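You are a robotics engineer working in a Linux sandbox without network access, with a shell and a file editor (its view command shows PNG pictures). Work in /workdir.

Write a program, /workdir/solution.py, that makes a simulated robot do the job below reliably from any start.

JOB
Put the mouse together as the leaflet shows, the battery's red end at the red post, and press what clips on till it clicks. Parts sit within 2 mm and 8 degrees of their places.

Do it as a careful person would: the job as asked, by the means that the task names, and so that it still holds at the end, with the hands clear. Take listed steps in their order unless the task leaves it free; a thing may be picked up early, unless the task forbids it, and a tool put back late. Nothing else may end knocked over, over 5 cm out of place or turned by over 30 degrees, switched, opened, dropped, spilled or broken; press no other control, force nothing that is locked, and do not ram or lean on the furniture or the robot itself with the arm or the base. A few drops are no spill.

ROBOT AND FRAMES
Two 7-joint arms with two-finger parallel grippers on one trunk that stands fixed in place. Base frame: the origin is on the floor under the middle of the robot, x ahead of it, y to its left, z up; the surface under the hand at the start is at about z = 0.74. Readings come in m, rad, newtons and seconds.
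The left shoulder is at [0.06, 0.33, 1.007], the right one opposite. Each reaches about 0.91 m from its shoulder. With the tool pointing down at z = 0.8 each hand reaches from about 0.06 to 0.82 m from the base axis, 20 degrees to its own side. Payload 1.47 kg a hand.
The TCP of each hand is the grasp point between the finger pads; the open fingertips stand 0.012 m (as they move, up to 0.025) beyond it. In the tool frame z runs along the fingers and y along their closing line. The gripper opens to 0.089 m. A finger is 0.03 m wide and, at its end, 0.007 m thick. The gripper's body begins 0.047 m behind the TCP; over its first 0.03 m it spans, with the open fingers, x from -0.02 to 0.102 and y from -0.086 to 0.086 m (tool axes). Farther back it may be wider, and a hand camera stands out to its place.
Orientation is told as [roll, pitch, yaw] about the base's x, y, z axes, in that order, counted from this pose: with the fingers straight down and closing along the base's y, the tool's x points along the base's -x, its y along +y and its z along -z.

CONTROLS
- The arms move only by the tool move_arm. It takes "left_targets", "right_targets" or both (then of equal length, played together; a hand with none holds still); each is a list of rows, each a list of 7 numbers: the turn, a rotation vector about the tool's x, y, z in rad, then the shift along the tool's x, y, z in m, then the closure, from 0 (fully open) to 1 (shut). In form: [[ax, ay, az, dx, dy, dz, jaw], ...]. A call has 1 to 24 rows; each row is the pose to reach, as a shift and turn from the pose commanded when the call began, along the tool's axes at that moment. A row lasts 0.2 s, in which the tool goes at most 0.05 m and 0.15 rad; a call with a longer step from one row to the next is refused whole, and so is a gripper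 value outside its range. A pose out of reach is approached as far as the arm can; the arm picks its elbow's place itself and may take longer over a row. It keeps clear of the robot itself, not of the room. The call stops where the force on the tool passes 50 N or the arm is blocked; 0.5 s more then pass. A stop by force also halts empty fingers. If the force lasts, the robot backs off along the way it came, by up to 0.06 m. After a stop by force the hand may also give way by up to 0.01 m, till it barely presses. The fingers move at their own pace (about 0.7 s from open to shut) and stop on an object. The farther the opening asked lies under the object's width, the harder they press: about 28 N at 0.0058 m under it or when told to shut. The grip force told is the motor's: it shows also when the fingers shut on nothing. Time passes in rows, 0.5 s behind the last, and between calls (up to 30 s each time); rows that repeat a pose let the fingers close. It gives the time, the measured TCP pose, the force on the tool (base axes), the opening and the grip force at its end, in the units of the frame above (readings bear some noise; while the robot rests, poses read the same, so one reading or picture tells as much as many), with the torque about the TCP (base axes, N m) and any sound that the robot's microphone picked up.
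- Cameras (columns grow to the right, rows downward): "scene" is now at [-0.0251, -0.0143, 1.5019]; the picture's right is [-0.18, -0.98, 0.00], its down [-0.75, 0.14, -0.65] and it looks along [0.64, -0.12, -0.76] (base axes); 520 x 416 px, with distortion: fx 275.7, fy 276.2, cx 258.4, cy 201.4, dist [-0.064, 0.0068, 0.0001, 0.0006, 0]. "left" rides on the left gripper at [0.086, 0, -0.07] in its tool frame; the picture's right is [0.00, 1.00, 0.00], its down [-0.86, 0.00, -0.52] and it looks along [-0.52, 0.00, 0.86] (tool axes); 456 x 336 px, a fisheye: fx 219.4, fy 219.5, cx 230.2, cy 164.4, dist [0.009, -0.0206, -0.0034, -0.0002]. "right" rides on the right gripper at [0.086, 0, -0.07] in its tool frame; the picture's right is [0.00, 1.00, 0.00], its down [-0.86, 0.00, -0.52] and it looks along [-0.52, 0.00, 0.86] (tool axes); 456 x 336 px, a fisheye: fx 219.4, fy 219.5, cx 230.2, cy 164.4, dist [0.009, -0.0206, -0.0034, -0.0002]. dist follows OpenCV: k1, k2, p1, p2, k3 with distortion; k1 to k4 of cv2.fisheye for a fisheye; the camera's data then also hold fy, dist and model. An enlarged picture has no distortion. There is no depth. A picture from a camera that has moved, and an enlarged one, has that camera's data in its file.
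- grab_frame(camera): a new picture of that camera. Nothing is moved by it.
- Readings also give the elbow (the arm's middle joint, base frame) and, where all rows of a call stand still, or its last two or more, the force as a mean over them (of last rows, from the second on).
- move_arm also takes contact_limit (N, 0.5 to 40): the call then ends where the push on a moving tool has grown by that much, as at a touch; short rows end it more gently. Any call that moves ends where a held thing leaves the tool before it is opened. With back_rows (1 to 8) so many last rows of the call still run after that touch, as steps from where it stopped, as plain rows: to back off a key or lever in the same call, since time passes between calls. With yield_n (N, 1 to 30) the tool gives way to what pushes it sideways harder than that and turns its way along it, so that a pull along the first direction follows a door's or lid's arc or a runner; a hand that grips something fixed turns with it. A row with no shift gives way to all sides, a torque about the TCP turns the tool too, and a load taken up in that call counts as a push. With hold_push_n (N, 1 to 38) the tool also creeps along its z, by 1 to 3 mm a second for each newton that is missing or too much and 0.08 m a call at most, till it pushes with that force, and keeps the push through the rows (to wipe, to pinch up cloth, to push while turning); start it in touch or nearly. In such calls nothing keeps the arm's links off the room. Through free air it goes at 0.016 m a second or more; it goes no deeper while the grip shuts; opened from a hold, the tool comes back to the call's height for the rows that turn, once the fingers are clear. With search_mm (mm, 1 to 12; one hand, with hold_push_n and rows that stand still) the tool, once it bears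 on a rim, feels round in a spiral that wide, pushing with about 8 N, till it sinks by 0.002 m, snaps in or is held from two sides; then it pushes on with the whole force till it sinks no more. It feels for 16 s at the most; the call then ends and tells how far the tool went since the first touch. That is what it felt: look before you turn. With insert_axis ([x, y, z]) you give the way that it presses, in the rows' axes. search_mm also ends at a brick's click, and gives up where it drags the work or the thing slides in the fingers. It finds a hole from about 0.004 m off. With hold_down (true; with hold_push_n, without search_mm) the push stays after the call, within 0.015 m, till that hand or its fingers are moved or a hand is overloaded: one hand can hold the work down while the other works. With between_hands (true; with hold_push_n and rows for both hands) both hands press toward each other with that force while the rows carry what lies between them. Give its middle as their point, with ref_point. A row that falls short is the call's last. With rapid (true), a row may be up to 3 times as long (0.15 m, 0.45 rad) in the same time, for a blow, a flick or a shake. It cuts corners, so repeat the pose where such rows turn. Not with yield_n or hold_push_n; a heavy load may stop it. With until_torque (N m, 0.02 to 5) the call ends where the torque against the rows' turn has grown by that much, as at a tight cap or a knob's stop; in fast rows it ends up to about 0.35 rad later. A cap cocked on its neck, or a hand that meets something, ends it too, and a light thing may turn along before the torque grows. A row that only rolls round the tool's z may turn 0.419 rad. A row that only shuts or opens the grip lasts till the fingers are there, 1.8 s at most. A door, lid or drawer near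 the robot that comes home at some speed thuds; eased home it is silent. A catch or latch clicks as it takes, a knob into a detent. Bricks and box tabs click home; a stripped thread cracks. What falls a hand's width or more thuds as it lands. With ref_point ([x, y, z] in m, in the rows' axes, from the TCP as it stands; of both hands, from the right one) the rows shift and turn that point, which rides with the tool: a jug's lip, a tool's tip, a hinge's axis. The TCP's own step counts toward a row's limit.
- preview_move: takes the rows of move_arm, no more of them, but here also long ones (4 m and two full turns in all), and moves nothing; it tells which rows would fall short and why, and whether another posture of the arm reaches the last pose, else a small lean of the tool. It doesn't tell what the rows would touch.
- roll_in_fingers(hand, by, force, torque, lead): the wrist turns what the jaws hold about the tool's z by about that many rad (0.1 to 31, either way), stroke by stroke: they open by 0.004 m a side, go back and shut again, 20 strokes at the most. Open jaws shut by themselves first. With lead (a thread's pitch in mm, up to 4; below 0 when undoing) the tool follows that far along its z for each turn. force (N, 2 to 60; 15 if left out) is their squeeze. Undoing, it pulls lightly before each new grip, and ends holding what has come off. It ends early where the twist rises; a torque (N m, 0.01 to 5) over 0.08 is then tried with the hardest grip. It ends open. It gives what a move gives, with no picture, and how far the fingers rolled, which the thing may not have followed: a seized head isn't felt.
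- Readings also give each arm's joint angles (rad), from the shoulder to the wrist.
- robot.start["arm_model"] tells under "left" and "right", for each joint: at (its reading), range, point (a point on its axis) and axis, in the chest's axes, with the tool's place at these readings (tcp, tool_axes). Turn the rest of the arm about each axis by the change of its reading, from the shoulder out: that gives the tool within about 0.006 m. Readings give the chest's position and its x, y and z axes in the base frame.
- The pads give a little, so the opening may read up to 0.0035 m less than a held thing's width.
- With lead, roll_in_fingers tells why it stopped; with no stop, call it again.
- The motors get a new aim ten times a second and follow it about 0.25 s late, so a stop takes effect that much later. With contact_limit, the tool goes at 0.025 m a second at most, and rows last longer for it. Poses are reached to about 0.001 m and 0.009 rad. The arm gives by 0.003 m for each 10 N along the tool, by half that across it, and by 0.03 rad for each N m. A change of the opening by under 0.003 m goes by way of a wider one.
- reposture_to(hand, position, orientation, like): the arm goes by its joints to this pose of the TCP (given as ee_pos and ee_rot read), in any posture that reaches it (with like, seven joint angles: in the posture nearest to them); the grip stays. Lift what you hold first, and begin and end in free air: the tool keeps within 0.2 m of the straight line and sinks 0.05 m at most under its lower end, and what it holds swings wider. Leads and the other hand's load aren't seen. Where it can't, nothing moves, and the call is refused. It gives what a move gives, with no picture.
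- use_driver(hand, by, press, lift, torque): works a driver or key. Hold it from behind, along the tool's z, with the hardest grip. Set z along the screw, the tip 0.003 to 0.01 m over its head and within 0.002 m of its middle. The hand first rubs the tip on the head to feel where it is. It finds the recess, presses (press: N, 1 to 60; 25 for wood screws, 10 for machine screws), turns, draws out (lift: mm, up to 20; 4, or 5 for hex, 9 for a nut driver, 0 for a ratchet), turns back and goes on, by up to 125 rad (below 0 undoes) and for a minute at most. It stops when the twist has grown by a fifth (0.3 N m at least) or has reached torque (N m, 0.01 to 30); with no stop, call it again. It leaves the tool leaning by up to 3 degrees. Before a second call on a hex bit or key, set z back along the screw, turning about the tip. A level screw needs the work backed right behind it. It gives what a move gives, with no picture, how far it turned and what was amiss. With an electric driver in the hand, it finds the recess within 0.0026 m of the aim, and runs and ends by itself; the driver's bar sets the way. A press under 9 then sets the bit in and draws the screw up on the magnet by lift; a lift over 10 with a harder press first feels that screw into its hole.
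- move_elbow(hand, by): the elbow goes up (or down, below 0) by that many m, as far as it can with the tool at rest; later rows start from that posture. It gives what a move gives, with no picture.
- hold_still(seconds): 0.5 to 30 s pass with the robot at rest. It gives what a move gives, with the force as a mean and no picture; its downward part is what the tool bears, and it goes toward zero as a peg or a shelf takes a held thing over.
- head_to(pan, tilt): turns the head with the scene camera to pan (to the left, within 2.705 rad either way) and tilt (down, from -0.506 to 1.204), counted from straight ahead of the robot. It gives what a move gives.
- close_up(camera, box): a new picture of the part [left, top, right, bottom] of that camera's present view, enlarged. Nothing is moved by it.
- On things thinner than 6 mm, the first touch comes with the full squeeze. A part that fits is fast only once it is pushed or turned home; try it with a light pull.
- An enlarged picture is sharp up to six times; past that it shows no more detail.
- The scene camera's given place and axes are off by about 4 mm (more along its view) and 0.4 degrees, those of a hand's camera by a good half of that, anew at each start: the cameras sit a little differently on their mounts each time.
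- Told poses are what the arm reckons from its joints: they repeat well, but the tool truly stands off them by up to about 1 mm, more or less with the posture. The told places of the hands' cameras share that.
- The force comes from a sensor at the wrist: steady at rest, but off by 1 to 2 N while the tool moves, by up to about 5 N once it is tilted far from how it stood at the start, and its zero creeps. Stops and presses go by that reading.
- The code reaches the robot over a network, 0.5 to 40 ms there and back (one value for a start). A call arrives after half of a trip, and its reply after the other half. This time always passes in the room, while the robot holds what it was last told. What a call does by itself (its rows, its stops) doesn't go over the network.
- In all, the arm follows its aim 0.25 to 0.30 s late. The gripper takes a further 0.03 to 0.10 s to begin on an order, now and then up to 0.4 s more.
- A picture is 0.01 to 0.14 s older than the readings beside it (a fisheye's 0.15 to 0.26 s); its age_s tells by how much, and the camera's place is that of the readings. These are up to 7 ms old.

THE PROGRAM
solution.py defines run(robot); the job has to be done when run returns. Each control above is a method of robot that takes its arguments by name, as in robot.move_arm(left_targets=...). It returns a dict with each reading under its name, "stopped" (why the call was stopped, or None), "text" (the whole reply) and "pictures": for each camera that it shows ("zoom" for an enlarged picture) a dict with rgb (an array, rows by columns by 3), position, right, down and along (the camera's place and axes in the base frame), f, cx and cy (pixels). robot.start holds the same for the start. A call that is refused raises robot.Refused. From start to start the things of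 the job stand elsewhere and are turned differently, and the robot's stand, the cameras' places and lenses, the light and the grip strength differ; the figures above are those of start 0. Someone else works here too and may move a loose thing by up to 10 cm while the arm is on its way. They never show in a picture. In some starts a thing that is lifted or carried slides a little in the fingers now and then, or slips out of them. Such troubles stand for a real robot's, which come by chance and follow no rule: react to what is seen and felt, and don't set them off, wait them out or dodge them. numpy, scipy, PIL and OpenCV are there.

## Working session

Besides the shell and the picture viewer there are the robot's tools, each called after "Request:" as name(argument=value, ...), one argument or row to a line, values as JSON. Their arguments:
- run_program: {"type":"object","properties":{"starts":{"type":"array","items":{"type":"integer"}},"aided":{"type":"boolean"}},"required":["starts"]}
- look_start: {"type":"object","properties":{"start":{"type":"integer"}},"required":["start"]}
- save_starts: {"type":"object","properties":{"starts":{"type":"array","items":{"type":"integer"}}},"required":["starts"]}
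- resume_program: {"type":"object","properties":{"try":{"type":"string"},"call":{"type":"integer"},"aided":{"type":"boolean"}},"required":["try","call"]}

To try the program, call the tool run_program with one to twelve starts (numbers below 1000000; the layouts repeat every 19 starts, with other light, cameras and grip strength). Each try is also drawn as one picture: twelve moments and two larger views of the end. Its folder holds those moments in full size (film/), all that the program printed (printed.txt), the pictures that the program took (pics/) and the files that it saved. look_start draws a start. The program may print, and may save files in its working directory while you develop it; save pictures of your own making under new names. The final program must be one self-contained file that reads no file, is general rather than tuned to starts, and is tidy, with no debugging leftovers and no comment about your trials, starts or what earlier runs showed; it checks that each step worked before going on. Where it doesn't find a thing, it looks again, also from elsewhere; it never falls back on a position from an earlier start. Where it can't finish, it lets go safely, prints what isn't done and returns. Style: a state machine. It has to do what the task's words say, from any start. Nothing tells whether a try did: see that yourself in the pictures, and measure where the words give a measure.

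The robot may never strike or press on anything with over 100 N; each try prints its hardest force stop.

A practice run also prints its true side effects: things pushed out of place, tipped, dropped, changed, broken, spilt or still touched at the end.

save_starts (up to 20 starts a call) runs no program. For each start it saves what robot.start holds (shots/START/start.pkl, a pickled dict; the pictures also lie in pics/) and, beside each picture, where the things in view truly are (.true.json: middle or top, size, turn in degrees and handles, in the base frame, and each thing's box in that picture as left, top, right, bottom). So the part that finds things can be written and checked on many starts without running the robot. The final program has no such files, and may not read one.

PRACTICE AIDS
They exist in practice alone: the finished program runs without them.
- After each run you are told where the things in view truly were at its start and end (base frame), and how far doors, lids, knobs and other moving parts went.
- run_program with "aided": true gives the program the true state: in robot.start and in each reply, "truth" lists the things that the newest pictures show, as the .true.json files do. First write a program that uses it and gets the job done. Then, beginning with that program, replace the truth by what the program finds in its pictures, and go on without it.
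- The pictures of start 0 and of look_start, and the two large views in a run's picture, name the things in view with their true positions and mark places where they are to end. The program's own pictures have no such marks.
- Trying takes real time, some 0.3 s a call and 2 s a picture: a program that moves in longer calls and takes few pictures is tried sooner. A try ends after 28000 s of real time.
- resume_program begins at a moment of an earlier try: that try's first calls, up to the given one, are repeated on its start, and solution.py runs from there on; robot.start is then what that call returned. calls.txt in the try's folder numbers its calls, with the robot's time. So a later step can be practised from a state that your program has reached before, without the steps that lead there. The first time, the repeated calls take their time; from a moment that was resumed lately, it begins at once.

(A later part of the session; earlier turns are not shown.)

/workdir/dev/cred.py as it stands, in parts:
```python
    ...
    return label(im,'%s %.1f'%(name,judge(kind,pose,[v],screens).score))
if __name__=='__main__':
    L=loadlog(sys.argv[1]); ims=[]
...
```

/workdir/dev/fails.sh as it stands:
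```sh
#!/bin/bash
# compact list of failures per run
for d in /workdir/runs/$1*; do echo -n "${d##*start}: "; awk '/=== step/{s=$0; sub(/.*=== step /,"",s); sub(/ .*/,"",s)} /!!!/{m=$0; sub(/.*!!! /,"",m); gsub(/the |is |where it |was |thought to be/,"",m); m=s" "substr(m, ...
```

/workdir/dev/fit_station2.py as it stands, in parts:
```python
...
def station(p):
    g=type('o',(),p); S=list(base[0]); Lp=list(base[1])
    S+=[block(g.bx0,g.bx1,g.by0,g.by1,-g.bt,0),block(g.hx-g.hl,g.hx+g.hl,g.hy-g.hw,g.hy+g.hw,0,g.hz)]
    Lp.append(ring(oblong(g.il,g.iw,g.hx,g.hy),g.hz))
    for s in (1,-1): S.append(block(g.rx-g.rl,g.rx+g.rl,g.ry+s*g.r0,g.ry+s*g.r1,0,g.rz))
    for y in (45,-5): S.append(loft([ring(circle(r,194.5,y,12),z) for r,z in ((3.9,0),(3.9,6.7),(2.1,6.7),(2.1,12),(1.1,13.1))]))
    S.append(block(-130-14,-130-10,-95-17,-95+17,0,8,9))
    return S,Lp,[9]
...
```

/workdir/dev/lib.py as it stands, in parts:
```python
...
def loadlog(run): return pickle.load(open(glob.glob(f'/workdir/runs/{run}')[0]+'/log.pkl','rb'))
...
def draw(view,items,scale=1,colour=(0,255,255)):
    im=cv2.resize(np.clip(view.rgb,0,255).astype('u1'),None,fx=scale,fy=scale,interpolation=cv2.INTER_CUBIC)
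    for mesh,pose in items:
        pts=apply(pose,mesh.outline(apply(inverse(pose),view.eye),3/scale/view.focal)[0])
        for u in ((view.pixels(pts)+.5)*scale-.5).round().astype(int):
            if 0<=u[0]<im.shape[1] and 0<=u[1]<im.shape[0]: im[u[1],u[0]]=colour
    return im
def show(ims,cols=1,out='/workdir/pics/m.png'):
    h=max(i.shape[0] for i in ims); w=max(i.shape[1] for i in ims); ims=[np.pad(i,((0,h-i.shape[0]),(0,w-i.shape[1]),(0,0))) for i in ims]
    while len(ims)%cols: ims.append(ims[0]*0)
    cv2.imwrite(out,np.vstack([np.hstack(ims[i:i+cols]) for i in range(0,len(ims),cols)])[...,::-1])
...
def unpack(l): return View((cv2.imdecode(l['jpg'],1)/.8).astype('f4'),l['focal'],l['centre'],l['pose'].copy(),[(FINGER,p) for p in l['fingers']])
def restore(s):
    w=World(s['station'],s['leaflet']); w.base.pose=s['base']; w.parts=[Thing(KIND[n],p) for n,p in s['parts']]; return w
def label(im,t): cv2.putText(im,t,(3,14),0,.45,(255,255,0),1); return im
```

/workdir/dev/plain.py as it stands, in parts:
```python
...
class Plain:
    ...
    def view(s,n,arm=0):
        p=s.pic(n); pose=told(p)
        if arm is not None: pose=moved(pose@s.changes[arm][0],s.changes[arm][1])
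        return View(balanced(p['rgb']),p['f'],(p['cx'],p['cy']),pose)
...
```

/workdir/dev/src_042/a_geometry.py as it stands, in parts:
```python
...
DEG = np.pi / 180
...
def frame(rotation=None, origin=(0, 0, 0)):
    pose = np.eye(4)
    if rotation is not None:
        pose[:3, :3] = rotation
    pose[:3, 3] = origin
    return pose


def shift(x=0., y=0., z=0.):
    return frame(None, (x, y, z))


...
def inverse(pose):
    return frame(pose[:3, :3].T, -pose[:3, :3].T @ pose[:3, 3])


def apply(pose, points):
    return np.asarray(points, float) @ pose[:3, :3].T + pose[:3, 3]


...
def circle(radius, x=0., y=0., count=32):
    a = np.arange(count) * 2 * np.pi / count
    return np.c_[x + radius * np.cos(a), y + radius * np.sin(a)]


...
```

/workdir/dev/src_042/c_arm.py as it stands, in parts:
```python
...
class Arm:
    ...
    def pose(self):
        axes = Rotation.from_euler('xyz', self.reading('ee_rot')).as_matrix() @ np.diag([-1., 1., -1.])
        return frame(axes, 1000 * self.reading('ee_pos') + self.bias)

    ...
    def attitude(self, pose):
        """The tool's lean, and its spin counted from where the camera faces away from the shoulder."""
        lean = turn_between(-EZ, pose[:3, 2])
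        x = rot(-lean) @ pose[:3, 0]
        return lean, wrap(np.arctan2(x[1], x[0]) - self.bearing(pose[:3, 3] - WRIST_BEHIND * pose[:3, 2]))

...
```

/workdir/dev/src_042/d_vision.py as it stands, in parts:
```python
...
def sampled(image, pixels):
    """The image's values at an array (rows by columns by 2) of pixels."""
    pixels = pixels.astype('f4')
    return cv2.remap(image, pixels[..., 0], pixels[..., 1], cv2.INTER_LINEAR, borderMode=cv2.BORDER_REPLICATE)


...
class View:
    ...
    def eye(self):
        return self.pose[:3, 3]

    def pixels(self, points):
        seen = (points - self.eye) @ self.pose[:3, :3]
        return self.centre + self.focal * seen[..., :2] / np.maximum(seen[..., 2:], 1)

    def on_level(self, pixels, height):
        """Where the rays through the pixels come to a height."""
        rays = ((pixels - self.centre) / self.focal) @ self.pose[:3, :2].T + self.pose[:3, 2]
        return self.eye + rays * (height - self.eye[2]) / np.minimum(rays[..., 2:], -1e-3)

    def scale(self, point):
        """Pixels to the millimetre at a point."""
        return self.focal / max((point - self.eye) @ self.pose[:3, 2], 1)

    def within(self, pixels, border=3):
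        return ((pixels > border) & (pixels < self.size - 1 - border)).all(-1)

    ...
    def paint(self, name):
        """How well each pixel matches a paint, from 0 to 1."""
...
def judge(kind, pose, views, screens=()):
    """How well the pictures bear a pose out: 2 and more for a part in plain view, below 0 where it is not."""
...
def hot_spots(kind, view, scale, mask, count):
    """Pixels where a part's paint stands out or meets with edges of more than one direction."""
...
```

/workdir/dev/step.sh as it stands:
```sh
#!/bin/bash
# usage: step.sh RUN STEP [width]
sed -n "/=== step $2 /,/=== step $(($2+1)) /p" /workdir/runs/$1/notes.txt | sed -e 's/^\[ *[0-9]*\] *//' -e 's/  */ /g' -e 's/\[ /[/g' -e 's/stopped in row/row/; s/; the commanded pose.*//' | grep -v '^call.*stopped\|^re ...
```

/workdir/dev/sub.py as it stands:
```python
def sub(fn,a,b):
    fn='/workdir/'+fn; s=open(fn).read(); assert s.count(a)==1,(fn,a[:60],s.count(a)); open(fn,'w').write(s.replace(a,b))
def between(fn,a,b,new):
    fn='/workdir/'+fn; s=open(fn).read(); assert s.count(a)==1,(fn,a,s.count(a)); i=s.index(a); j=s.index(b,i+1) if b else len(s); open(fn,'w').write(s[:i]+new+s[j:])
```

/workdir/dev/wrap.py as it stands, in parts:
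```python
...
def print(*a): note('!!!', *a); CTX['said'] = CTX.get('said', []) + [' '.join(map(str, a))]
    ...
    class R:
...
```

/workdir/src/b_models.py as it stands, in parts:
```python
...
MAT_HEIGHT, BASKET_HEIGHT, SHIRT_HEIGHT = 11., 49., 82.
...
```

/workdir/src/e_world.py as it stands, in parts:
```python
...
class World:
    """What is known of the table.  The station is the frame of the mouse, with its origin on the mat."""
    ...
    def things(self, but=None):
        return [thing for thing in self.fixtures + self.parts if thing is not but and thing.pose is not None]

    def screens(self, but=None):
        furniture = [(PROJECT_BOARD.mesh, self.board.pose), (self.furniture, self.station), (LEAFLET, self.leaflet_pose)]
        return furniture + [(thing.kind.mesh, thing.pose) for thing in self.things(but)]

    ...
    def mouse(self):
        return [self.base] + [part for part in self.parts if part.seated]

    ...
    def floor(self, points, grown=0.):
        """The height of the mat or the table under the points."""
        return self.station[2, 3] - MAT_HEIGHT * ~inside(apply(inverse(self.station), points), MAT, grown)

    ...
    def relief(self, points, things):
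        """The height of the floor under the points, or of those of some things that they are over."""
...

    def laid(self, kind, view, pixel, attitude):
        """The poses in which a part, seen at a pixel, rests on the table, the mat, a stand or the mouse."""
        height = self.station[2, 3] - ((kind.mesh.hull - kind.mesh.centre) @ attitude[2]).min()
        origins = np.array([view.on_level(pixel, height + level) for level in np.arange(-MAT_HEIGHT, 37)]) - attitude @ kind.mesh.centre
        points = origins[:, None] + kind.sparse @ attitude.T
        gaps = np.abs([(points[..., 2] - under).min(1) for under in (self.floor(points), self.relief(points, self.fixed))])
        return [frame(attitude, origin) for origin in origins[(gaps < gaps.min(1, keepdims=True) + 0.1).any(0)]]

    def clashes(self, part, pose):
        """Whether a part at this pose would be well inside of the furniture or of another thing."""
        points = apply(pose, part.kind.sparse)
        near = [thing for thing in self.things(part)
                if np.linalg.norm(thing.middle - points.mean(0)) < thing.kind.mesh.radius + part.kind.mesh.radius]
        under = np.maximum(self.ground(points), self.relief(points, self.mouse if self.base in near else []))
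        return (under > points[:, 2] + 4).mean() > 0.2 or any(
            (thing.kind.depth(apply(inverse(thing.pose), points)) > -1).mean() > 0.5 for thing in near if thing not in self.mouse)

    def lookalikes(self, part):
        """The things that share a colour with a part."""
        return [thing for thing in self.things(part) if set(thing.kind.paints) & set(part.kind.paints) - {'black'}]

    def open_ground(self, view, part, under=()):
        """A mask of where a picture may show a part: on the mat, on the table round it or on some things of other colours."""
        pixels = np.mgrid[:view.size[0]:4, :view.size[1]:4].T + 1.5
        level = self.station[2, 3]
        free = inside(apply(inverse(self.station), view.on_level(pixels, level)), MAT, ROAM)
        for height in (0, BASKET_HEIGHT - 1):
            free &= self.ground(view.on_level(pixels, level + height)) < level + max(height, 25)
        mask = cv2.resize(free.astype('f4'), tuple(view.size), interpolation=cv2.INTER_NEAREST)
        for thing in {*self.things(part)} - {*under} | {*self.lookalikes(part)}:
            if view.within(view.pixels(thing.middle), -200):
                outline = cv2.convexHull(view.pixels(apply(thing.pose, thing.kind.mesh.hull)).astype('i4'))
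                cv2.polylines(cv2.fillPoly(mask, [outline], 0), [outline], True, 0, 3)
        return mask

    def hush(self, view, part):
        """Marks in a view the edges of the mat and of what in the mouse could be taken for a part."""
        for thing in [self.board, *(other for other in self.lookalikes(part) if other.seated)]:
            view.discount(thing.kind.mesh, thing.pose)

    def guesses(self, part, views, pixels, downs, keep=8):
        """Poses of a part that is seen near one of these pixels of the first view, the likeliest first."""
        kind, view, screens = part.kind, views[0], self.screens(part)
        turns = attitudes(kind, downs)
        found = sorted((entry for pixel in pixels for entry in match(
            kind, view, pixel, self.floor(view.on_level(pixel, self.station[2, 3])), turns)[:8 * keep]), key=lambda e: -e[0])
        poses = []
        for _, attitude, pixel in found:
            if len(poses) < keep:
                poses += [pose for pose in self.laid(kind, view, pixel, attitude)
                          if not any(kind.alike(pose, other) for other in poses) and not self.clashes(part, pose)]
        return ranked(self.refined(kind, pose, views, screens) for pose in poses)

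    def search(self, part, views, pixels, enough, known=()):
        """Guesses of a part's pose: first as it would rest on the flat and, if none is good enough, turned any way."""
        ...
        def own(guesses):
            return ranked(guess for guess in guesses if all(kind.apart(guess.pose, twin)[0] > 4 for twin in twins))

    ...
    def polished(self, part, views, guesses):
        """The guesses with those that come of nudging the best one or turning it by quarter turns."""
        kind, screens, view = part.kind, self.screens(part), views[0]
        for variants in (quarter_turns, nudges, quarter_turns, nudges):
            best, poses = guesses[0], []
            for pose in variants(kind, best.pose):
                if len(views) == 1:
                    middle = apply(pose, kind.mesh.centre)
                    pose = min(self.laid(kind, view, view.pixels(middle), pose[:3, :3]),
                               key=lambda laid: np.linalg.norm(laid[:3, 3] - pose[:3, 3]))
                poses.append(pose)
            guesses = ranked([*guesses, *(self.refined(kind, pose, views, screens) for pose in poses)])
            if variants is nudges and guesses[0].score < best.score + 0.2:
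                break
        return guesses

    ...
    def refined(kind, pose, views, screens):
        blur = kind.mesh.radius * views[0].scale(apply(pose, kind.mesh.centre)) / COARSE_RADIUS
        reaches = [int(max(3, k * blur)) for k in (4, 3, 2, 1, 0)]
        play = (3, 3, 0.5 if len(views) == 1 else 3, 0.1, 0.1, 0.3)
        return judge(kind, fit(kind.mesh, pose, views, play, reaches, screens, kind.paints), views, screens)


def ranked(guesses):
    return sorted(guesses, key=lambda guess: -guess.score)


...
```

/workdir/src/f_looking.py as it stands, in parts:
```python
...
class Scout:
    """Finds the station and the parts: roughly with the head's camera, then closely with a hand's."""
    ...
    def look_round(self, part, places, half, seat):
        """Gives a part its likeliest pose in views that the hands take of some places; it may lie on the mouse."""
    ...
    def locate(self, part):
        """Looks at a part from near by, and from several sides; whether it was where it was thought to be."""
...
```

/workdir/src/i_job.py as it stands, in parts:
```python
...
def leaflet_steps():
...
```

```bash
cd /workdir; ls -d runs/043*; for d in runs/043*; do echo $d $(ls $d | tr '\n' ' ') $(tail -1 $d/notes.txt 2>/dev/null | cut -c1-100); done; df -h /workdir | tail -1; du -sh runs; free -g | head -2; dev/fails.sh 043 40
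```

```text
runs/043_start112
runs/043_start113
runs/043_start114
runs/043_start115
runs/043_start116
runs/043_start117
runs/043_start118
runs/043_start119
runs/043_start120
runs/043_start121
runs/043_start122
runs/043_start123
runs/043_start112 log.pkl notes.txt pics printed.txt snaps.pkl solution.py [3958] plan r>mat[-0. 0.3 -1. ] c22.5 w49.4 lean 20/74 gaps [1.4, 3.0] lift 0
runs/043_start113 calls.txt film film.png log.pkl notes.txt pics printed.txt snaps.pkl solution.py [4147] end, cpu 426 {'n': 129, 'off': 163, 'y': -491}
runs/043_start114 log.pkl notes.txt pics printed.txt snaps.pkl solution.py [3895] sight 5 carry base score 3.8 shift [-0.36 -0. -0.07] turn [ 0.03 -0. 0.24] open 13.6
runs/043_start115 log.pkl notes.txt pics printed.txt snaps.pkl solution.py [4038] shove right [-12.12 7. 0. ] z [ 0.08 -0.3 -0.95] y [ 0.49 -0.82 0.3 ]
runs/043_start116 calls.txt film film.png log.pkl notes.txt pics printed.txt snaps.pkl solution.py [5300] end, cpu 820 {'n': 182, 'off': 157, 'y': -486}
runs/043_start117 calls.txt film film.png log.pkl notes.txt pics printed.txt snaps.pkl solution.py [4769] end, cpu 564 {'n': 181, 'off': 172, 'y': -454}
runs/043_start118 log.pkl notes.txt pics printed.txt snaps.pkl solution.py [1859] glance [ 0.23 -0.02 -0.85] 6.0 yaw 0.2 of -0.0
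runs/043_start119 calls.txt film film.png log.pkl notes.txt pics printed.txt snaps.pkl solution.py [4815] end, cpu 670 {'n': 188, 'off': 228, 'y': -533}
runs/043_start120 calls.txt film film.png log.pkl notes.txt pics printed.txt snaps.pkl solution.py [4924] end, cpu 686 {'n': 204, 'off': 169, 'y': -418}
runs/043_start121 log.pkl notes.txt pics printed.txt snaps.pkl solution.py [1488] === step 7 microswitch call 940
runs/043_start122 log.pkl notes.txt pics printed.txt snaps.pkl solution.py [1505] === step 9 speed button call 904
runs/043_start123 log.pkl notes.txt pics printed.txt snaps.pkl solution.py [3984] plan l>mat[ 0.2 -0.9 -0.4] c28.3 w38.0 lean 10/10 gaps [3.0, 3.0] lift 0
/dev/vda        252G  6.9G   75G   9% /
5.3G	runs
               total        used        free      shared  buff/cache   available
Mem:               3           0           3           0           0           3
112: [0 carry: injected drop] [0 locate: receiver not ] [1 carry: injected drop] [4 take: left arm: arm fell short] [7 carry: injected drop] [7 take: microswitch not seen] [7 locate: microswitch not ] [10 carry: injected drop] 
113: [0 carry: injected drop] [0 locate: receiver not ] [3 carry: injected drop] [9 carry: injected drop] 
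114: [0 carry: injected drop]x2 [0 locate: receiver not ]x2 [0 find: receiver not to be seen] [3 carry: injected drop] [3 locate: weight not ] [5 carry: injected drop]x2 [5 locate: circuit board not ] 
115: [1 carry: injected drop]x2 [2 carry: injected drop]x2 [3 carry: injected drop] [4 carry: injected drop]x2 [4 locate: lens not ] [4 shove: lens can neither be gripped nor p] 
116: [4 carry: injected drop]x2 [5 carry: injected drop]x2 [10 carry: injected drop]x2 [10 take: right arm: stopped in row 2 (right]x3 [10 carry: right arm: stopped in row 5 (righ]x2 [10 locate: pink cover not ] [10 carry: right arm: stopped in row 8 (righ] [10 take: fingers shut to 55.4 mm on pink co] [11 take: right arm: stopped in row 2 (right] [11 carry: injected drop] 
117: [2 carry: injected drop] [2 locate: weight not ] [3 carry: injected drop] [3 locate: weight not ] [7 carry: right arm: stopped in row 7 (righ] [9 carry: injected drop] [9 locate: speed button not ] [10 take: left arm: stopped in row 2 (left h] [10 carry: right arm: stopped in row 4 (righ] [10 carry: injected drop] [12 carry: injected drop] 
118: [4 carry: injected drop]x2 [4 check: lens does not sit in its seat] [5 carry: injected drop] [6 carry: injected drop] [6 locate: microswitch not ] [7 take: fingers shut to 6.7 mm on microswi] [7 locate: microswitch not ] 
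119: [0 carry: right arm: stopped in row 7 (righ] [0 carry: injected drop]x2 [0 locate: receiver not ] [3 carry: injected drop] [3 locate: weight not ] [7 carry: injected drop] [7 locate: microswitch not ]x4 [7 find: microswitch not to be seen]x19 [7 Not done; still to go in: microswitch, s] 
120: [1 carry: injected drop] [1 locate: battery not ] [3 carry: injected drop] [4 carry: injected drop]x2 [4 locate: lens not ]x2 [4 take: lens not seen] [6 carry: injected drop]x2 [8 carry: injected drop] [8 locate: scroll wheel not ] [10 carry: injected drop]x2 [11 carry: injected drop]x2 
121: [1 carry: injected drop] [1 locate: battery not ] [2 carry: injected drop] [3 carry: injected drop]x2 [4 carry: injected drop]x2 [4 locate: lens not ] 
122: [3 carry: injected drop] [7 carry: injected drop] [7 locate: microswitch not ] [8 carry: injected drop]x2 [8 locate: scroll wheel not ]x2 
123: [1 carry: injected drop]x2 [3 carry: injected drop] [3 locate: weight not ] [5 carry: injected drop]x2 [7 carry: injected drop]x2 [10 carry: injected drop] 
```

```bash
cd /workdir && (dmesg 2>&1 | grep -i -E "oom|killed" | tail -12 | cut -c1-200); free -m; cat runs/043_start112/printed.txt | tail -3; ls -la runs/043_start116/log.pkl; /usr/bin/time -v python -c "exec(open('dev/final_042.py').read())" 2>&1 | grep -i "maximum res\|elapsed"
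```

```text
               total        used        free      shared  buff/cache   available
Mem:            3984         387        3437          13         412        3596
Swap:              0           0           0
-rw-r--r-- 1 agent agent 17722022 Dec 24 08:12 runs/043_start116/log.pkl
```

```bash
cd /workdir && dev/step.sh 043_start119 7 150 | head -40; echo ......; dev/step.sh 043_start115 4 150 | tail -22; cat dev/ov.py
```

```text
=== step 7 microswitch call 799
located microswitch {2: 5.7} [-139.16 -25.98 0. ] e[-0. 0. -167.8] gap 0.00
plan r>SEAT c6.2 w12.7 lean 0/0 gaps [3.0, 1.4] lift 0
sight 7 take microswitch score 6.7 shift [0.33 0.33 0.05] turn [0.03 0. -0.35] open 18.5
free 817 miss [-0.11 0.45 -0.13] F [0.5 0.7 0.2] 4.0 floor 4.1
DROP at [32.68 -13.12 43.76] e[0.1 -0.1 0.8]
truth micr [0.658, -0.154, 0.768] y166.0 t97
!!! carry: injected drop
NOT located microswitch {2: 0.4, 3: 0.4, 4: 0.1} [32.68 -13.12 0.02] e[0.1 -0.1 0.8] gap 0.00
!!! locate: the microswitch is not where it was thought to be
!!! find: the microswitch is not to be seen
!!! find: the microswitch is not to be seen
!!! find: the microswitch is not to be seen
!!! find: the microswitch is not to be seen
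!!! find: the microswitch is not to be seen
!!! find: the microswitch is not to be seen
!!! find: the microswitch is not to be seen
NOT located microswitch {2: -1.6} [16.48 -8.95 26.74] e[-174.9 -35.2 17.4] gap 15.54
!!! locate: the microswitch is not where it was thought to be
!!! find: the microswitch is not to be seen
!!! find: the microswitch is not to be seen
!!! find: the microswitch is not to be seen
NOT located microswitch {2: -0.5, 3: 0.2, 4: -0.6} [9.48 19.97 27.93] e[172.4 -15.1 37.2] gap 17.30
!!! locate: the microswitch is not where it was thought to be
!!! find: the microswitch is not to be seen
!!! find: the microswitch is not to be seen
!!! find: the microswitch is not to be seen
NOT located microswitch {2: -1.5} [8.95 -11.16 17.22] e[163.6 -15.1 46.9] gap 6.46
!!! locate: the microswitch is not where it was thought to be
!!! find: the microswitch is not to be seen
!!! find: the microswitch is not to be seen
!!! find: the microswitch is not to be seen
!!! find: the microswitch is not to be seen
!!! find: the microswitch is not to be seen
!!! find: the microswitch is not to be seen
!!! Not done; still to go in: microswitch, scroll wheel, speed button, pink cover, grey cover, palm shell.
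end, cpu 670 {'n': 188, 'off': 228, 'y': -533}
......
DROP at [58.9 -87.08 77.94] e[0. 0. -15.8]
truth lens [0.521, -0.167, 0.756] y-64.0 t107
!!! carry: injected drop
NOT located lens {2: -0.6} [58.9 -87.08 -0. ] e[0. 0. -15.8] gap 0.00
!!! locate: the lens is not where it was thought to be
located lens {2: 2.4} [74.25 -144.25 5.57] e[180. 74.4 25.9] gap -1.32
located pink cover {2: 2.8} [21.25 -144.93 -12.55] e[81.1 -4. 67.1] gap 0.00
located palm shell {2: 2.5} [92.77 -112.8 0. ] e[-0. 0. -157.2] gap 0.00
plan r>mat[-0.5 -0. -0.9] c17.8 w16.0 lean 66/9 gaps [1.4, 3.0] lift 0
sight 4 take lens score 1.9 shift [1.65 0.62 0.06] turn [-0.01 0.01 0.5 ] open 19.1
free 636 miss [0.03 0.32 0.27] F [1. 0.3 -0.7] 4.0 floor 6.7 finger 2.6 pink cover [42.9 -140.3 14.8] box3
DROP at [48.31 -143.92 52.87] e[-98.2 -74.3 134.8]
truth lens [0.532, -0.186, 0.758] y-33.0 t110
!!! carry: injected drop
located lens {2: 2.1} [83.59 -130.77 8.9 ] e[-108.3 0. -124.1] gap 0.00
located palm shell {2: 2.7} [92.87 -113.01 0. ] e[0. 0. -156.8] gap 0.00
located pink cover {2: 2.7} [21.36 -145.05 -12.55] e[81.1 -4. 67.1] gap 0.00
!!! shove: the lens can neither be gripped nor pushed where it lies
located lens {2: 5.6} [82.67 -131.09 8.9 ] e[-108.3 0. -123.6] gap 0.00
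located palm shell {2: 3.1} [92.99 -113.15 0.74] e[1.3 -0.3 -157. ] gap 0.00
located pink cover {2: 3.1} [21.47 -145.04 -12.55] e[81.1 -4. 67. ] gap 0.00
shove right [-12.12 7. 0. ] z [0.08 -0.3 -0.95] y [0.49 -0.82 0.3 ]
# usage: ov.py RUN cols size [tag substrings or indices]
exec(open('/workdir/dev/lib.py').read())
L=loadlog(sys.argv[1]); cols=int(sys.argv[2]); size=int(sys.argv[3]); ims=[]; args=[a for a in sys.argv[4:] if a!='raw']
for i,l in enumerate(L):
    if 'jpg' not in l or not any((a.isdigit() and int(a)==i) or (not a.isdigit() and (' '+l['tag']).find(' '+a)>=0) for a in args): continue
    v=unpack(l)
    if 'fit' in l: items=[(KIND[l['fit'][0]].mesh,l['fit'][1])]
    else:
        w=restore(l.get('after') or next((m for m in L[i:] if m['tag']!=l['tag']),l)['world']); items=[(t.kind.mesh,t.pose) for t in w.things() if v.within(v.pixels(t.middle),-50)]
    ims.append(label(draw(v,[] if 'raw' in sys.argv else items,size/v.rgb.shape[1]),'%d %s'%(i,l['tag'])))
show(ims,cols)
```

```bash
cd /workdir && python - <<'E'
import resource
exec(open('dev/final_042.py').read())
print('after import MB',resource.getrusage(0).ru_maxrss/1024)
E
python - <<'E'
exec(open('/workdir/dev/lib.py').read())
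L=loadlog('043_start119')
print([(i,l['tag']) for i,l in enumerate(L) if l['tag'].startswith('7') or l['tag']=='scene'][:24])
I=[i for i,l in enumerate(L) if l['tag'].startswith('7 ') and 'jpg' in l]
J=I[3:9]+[i for i in I[9:] if L[i]['tag']=='7 locate'][:6]
show([label(cv2.resize(np.clip(unpack(L[i]).rgb,0,255).astype('u1'),(300,300),interpolation=cv2.INTER_AREA),'%d %s'%(i,L[i]['tag'])) for i in J],6)
print(J,[i for i in I if L[i]['tag']=='7 locate'])
E
```

```text
after import MB 112.47265625
[(0, 'scene'), (1, 'scene'), (33, 'scene'), (72, 'scene'), (114, '7 locate'), (115, '7 locate'), (116, '7 take'), (117, '7 locate'), (118, '7 locate'), (119, '7 locate'), (120, '7 locate'), (121, 'scene'), (122, '7 find'), (123, '7 find'), (124, 'scene'), (125, '7 find'), (126, '7 find'), (127, '7 find'), (128, '7 find'), (129, '7 find'), (130, '7 find'), (131, '7 find'), (132, '7 find'), (133, '7 find')]
[117, 118, 119, 120, 122, 123, 153, 154, 171, 172, 173, 174] [114, 115, 117, 118, 119, 120, 153, 154, 171, 172, 173, 174, 191, 192]
```

View /workdir/pics/m.png

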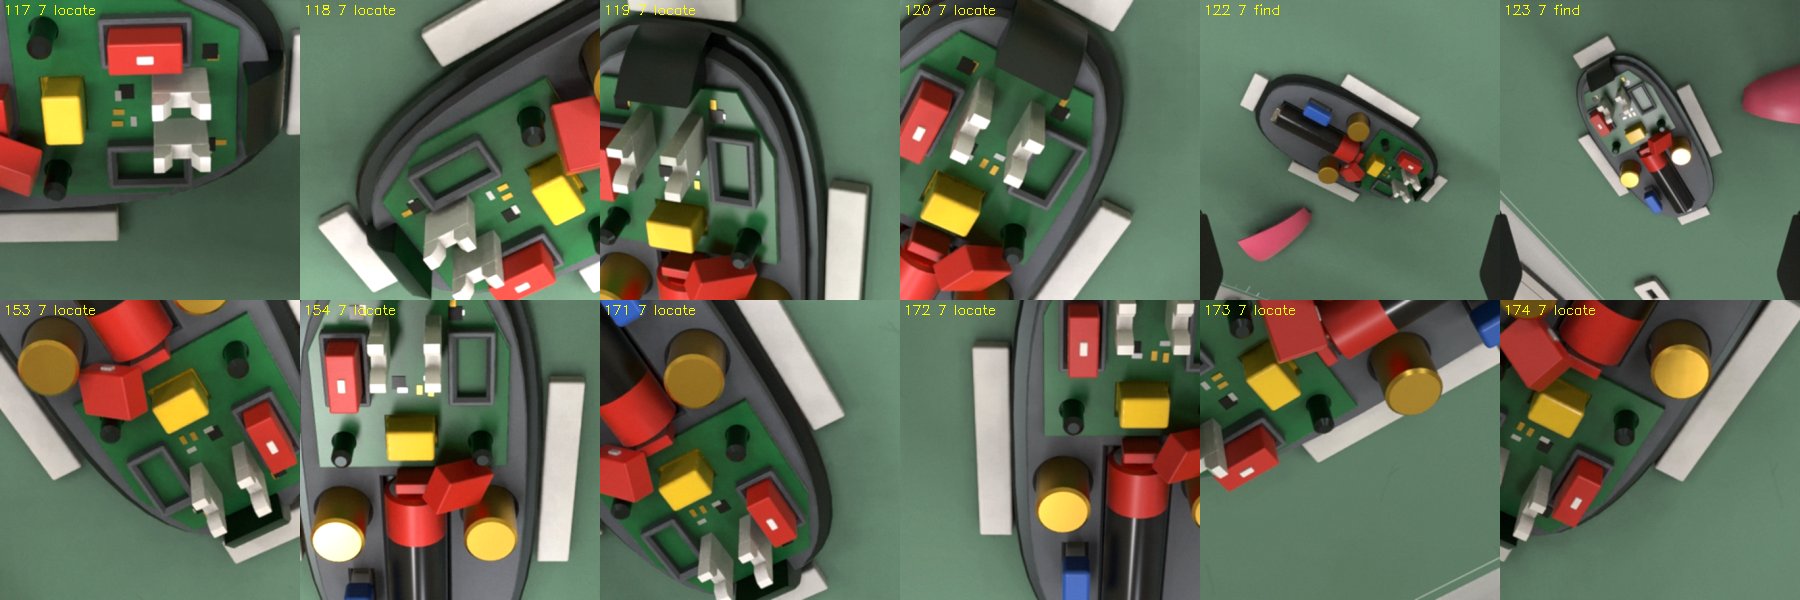

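```bash
cd /workdir && cat > dev/t23.py <<'E'
exec(open('/workdir/dev/lib.py').read())
L=loadlog('043_start119'); w=restore(L[153]['world'])
for p in w.parts[:7]: p.seated=True
part=w.parts[7]; k=part.kind; part.pose=None
V={i:unpack(L[i]) for i in (117,118,119,120,122,123,153,154,171,172,173,174)}
mid=apply(w.station,(6,-9,17)); t=time.time()
views=[V[i] for i in (153,154,120)]; sc=w.screens(part)
G=ranked(w.refined(k,frame(R,mid-R@k.mesh.centre),views,sc) for R in Rotation.random(150,random_state=1).as_matrix())
print(time.time()-t)
for g in G[:5]: q=inverse(w.station)@g.pose; print('%.1f'%g.score,apply(q,k.mesh.centre),Rotation.from_matrix(q[:3,:3]).as_euler('xyz')/DEG)
best=G[0].pose; pickle.dump(best,open('/tmp/best119.pkl','wb'))
print('clash',w.clashes(part,best),[(i,round(judge(k,best,[v],sc).score,1)) for i,v in V.items()])
for v in V.values(): w.hush(v,part)
print('hushed',[(i,round(judge(k,best,[v],sc).score,1)) for i,v in V.items()])
ims=[]
for i in (122,123,153,154):
    v=V[i]; m=w.open_ground(v,part,w.fixed); px=hot_spots(k,v,v.scale(mid),m,6); true=v.pixels(apply(best,k.mesh.centre))
    print(i,'spot dist mm',np.sort([np.linalg.norm(p-true)/v.scale(mid) for p in px])[:3], [np.round(apply(inverse(w.station)@q,k.mesh.centre),1) for q in w.laid(k,v,true,best[:3,:3])])
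    im=draw(v,[(k.mesh,best)]); im=(im*(0.5+0.5*m[...,None])).astype('u1')
    for p in px: cv2.circle(im,p.astype(int),3,(255,255,0),1)
    ims.append(im)
show(ims,4)
E
python dev/t23.py
```

```text
12.093425512313843
2.8 [ 6.53 -9.59 16.6 ] [ 83.05 -38.17  75.38]
1.8 [ 5.99 -9.28 16.81] [-101.78  -37.55   77.08]
0.5 [ 6.63 -8.45 17.49] [124.14 -18.38 -17.17]
0.3 [ 6.01 -9.39 16.7 ] [-111.14  -35.5    88.12]
-0.4 [ 6.2  -9.03 16.82] [120.24 -25.28  -8.22]
clash False [(117, np.float64(0.4)), (118, np.float64(0.7)), (119, np.float64(1.2)), (120, np.float64(2.9)), (122, np.float64(0.9)), (123, np.float64(2.4)), (153, np.float64(2.7)), (154, np.float64(2.7)), (171, np.float64(-1.2)), (172, np.float64(2.5)), (173, np.float64(-1.5)), (174, np.float64(2.3))]
hushed [(117, np.float64(0.4)), (118, np.float64(0.7)), (119, np.float64(-1.1)), (120, np.float64(1.9)), (122, np.float64(0.3)), (123, np.float64(0.2)), (153, np.float64(2.4)), (154, np.float64(0.8)), (171, np.float64(-1.4)), (172, np.float64(1.1)), (173, np.float64(-1.5)), (174, np.float64(1.9))]
122 spot dist mm [1.32 3.08] [array([ 10.1, -15.4,   6.6]), array([ 4. , -5.5, 23.6])]
123 spot dist mm [3.59] [array([ 1.5, -7.2,  6.6]), array([ 10.6, -11.5,  24.6])]
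153 spot dist mm [0.85] [array([ 10.6, -12.5,   6.6]), array([ 3.3, -7.3, 24.6]), array([ 2.9, -7. , 25.6])]
154 spot dist mm [ 2.52 32.34] [array([ 0. , -9.7,  6.6]), array([11.7, -9.5, 24.6])]
```

View /workdir/pics/m.png

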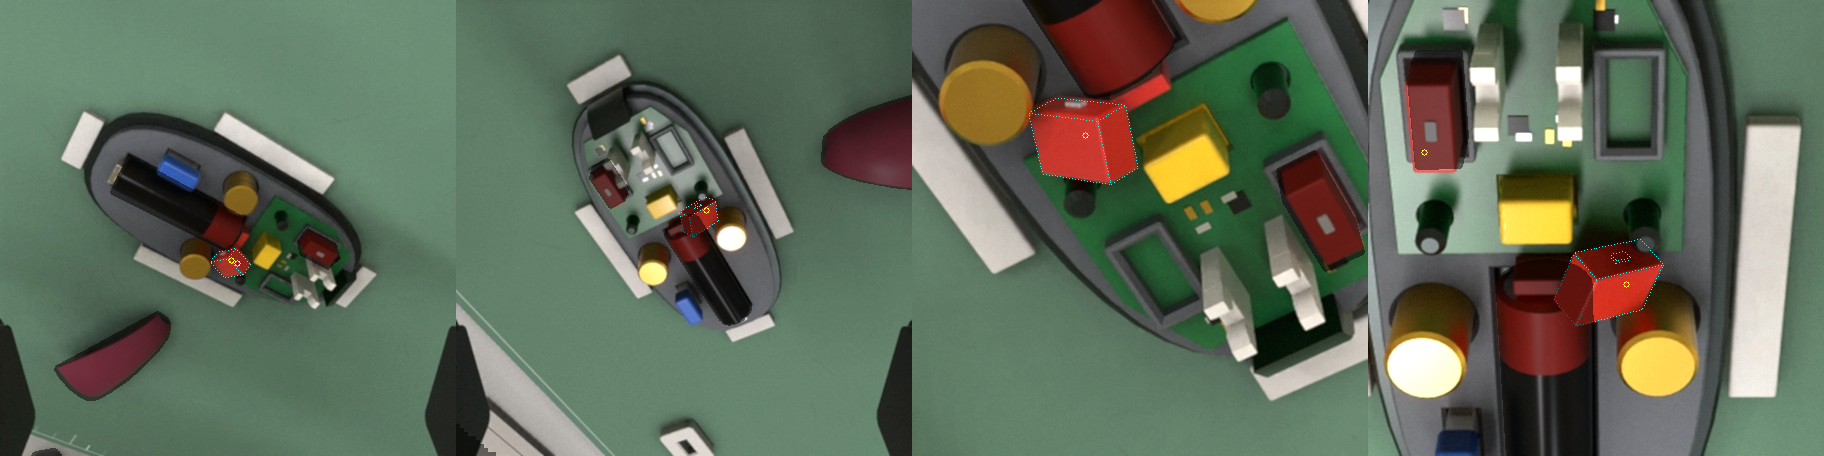

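```bash
cd /workdir && cat > /tmp/ed.py <<'E'
exec(open('/workdir/dev/sub.py').read())
between('src/e_world.py',"    def laid(self, kind, view","    def clashes(self",'''    def laid(self, kind, views, pixel, attitude):
        """The poses in which a part, seen at a pixel of the first view, rests on the table, the mat, a stand or the mouse.

        It may also be wedged in between: at the height at which the other views show most of its paint.
        """
        height = self.station[2, 3] - ((kind.mesh.hull - kind.mesh.centre) @ attitude[2]).min()
        origins = np.array([views[0].on_level(pixel, height + level) for level in np.arange(-MAT_HEIGHT, 37)])
        points = origins[:, None] + (kind.sparse - kind.mesh.centre) @ attitude.T
        gaps = np.array([(points[..., 2] - under).min(1) for under in (self.floor(points), self.relief(points, self.fixed))])
        chosen, wedged = (np.abs(gaps) < np.abs(gaps).min(1, keepdims=True) + 0.1).any(0), (gaps[0] > 2) & (gaps[1] < -2)
        if wedged.any() and len(views) > 1:
            painted = sum(sampled(view.paint(name), view.pixels(points)).mean(1) for view in views[1:] for name in kind.paints)
            best = np.argmax(painted * (gaps[0] > -1) * (gaps[1] < 1))
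            chosen[best] |= wedged[best]
        return [frame(attitude, origin - attitude @ kind.mesh.centre) for origin in origins[chosen]]

''')
sub('src/e_world.py',"self.laid(kind, view, pixel, attitude)","self.laid(kind, views, pixel, attitude)")
sub('src/e_world.py',"self.laid(kind, view, view.pixels(middle), pose[:3, :3])","self.laid(kind, views, view.pixels(middle), pose[:3, :3])")
sub('src/e_world.py','''        """Marks in a view the edges of the mat and of what in the mouse could be taken for a part."""
        for thing in [self.board, *(other for other in self.lookalikes(part) if other.seated)]:''','''        """Marks in a view the edges of the mat and of a part's twin in the mouse, which could be taken for its own."""
        for thing in [self.board, *(other for other in self.mouse if other.kind is part.kind and other is not part)]:''')
between('src/e_world.py',"    def lookalikes(self, part):","    def open_ground(self","")
sub('src/e_world.py','''        for thing in {*self.things(part)} - {*under} | {*self.lookalikes(part)}:
            if view.within(view.pixels(thing.middle), -200):''','''        for thing in self.things(part):
            alike = set(thing.kind.paints) & set(part.kind.paints) - {'black'}
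            if (alike or thing not in under) and view.within(view.pixels(thing.middle), -200):''')
E
python /tmp/ed.py; cat > dev/t24.py <<'E'
exec(open('/workdir/dev/lib.py').read())
def replay(run,idx,step,mode,truth=None):
    L=loadlog(run); w=restore(L[idx[0]]['world'])
    for p in w.parts[:step]: p.seated=True
    part=w.parts[step]; views=[unpack(L[i]) for i in idx]; mid=L[idx[0]]['point']; part.pose=frame(np.eye(3),mid-part.kind.mesh.centre) if part.pose is None else part.pose
    class E:
        def tour(s,*a): return iter(views)
        nearest_arm=tour
    sc=Scout.__new__(Scout); sc.world,sc.eyes,sc.pilot=w,E(),E(); best={}; search=World.search
    def s2(self,part,views,*a):
        g=search(self,part,views,*a); best[len(views)]=[round(float(x.score),1) for x in g[:3]]; return g
    World.search=s2; t=time.time()
    if mode=='locate': ok=sc.locate(part)
    else: steps=leaflet_steps(); part.pose=None; sc.look_round(part,[mid],85,w.base.pose@shift(33,-13,10.6)); ok=part.pose is not None
    World.search=search; q=inverse(w.station)@part.pose if ok else np.eye(4)
    print(run,idx,mode,'OK ' if ok else 'not',best,apply(q,part.kind.mesh.centre),Rotation.from_matrix(q[:3,:3]).as_euler('xyz')/DEG,'%.0fs'%(time.time()-t),flush=True)
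    return w,part
if __name__=='__main__':
    for idx,mode in (((117,118,119,120),'locate'),((122,123),'round'),((153,154),'locate'),((171,172,173,174),'locate'),((191,192),'locate')): replay('043_start119',idx,7,mode)
E
python dev/t24.py
```

```text
043_start119 (117, 118, 119, 120) locate OK  {2: [2.8, 2.7, 2.7]} [ 6.16 -9.15 16.39] [ 100.46   38.94 -103.94] 7s
043_start119 (122, 123) round OK  {2: [3.1, 2.9, 2.9]} [ 6.02 -9.28 15.99] [  96.8    35.83 -104.91] 4s
043_start119 (153, 154) locate not {2: [3.6, 3.6, 3.6]} [0.   0.   4.75] [0. 0. 0.] 5s
043_start119 (171, 172, 173, 174) locate OK  {2: [2.5, 2.5, 2.4], 3: [2.1, 2.1, 2.1], 4: [1.5, 1.4, 1.4]} [ 5.6  -9.17 16.57] [-97.   -38.9   76.02] 17s
043_start119 (191, 192) locate not {2: [2.8, 2.8, 2.7]} [0.   0.   4.75] [0. 0. 0.] 5s
```

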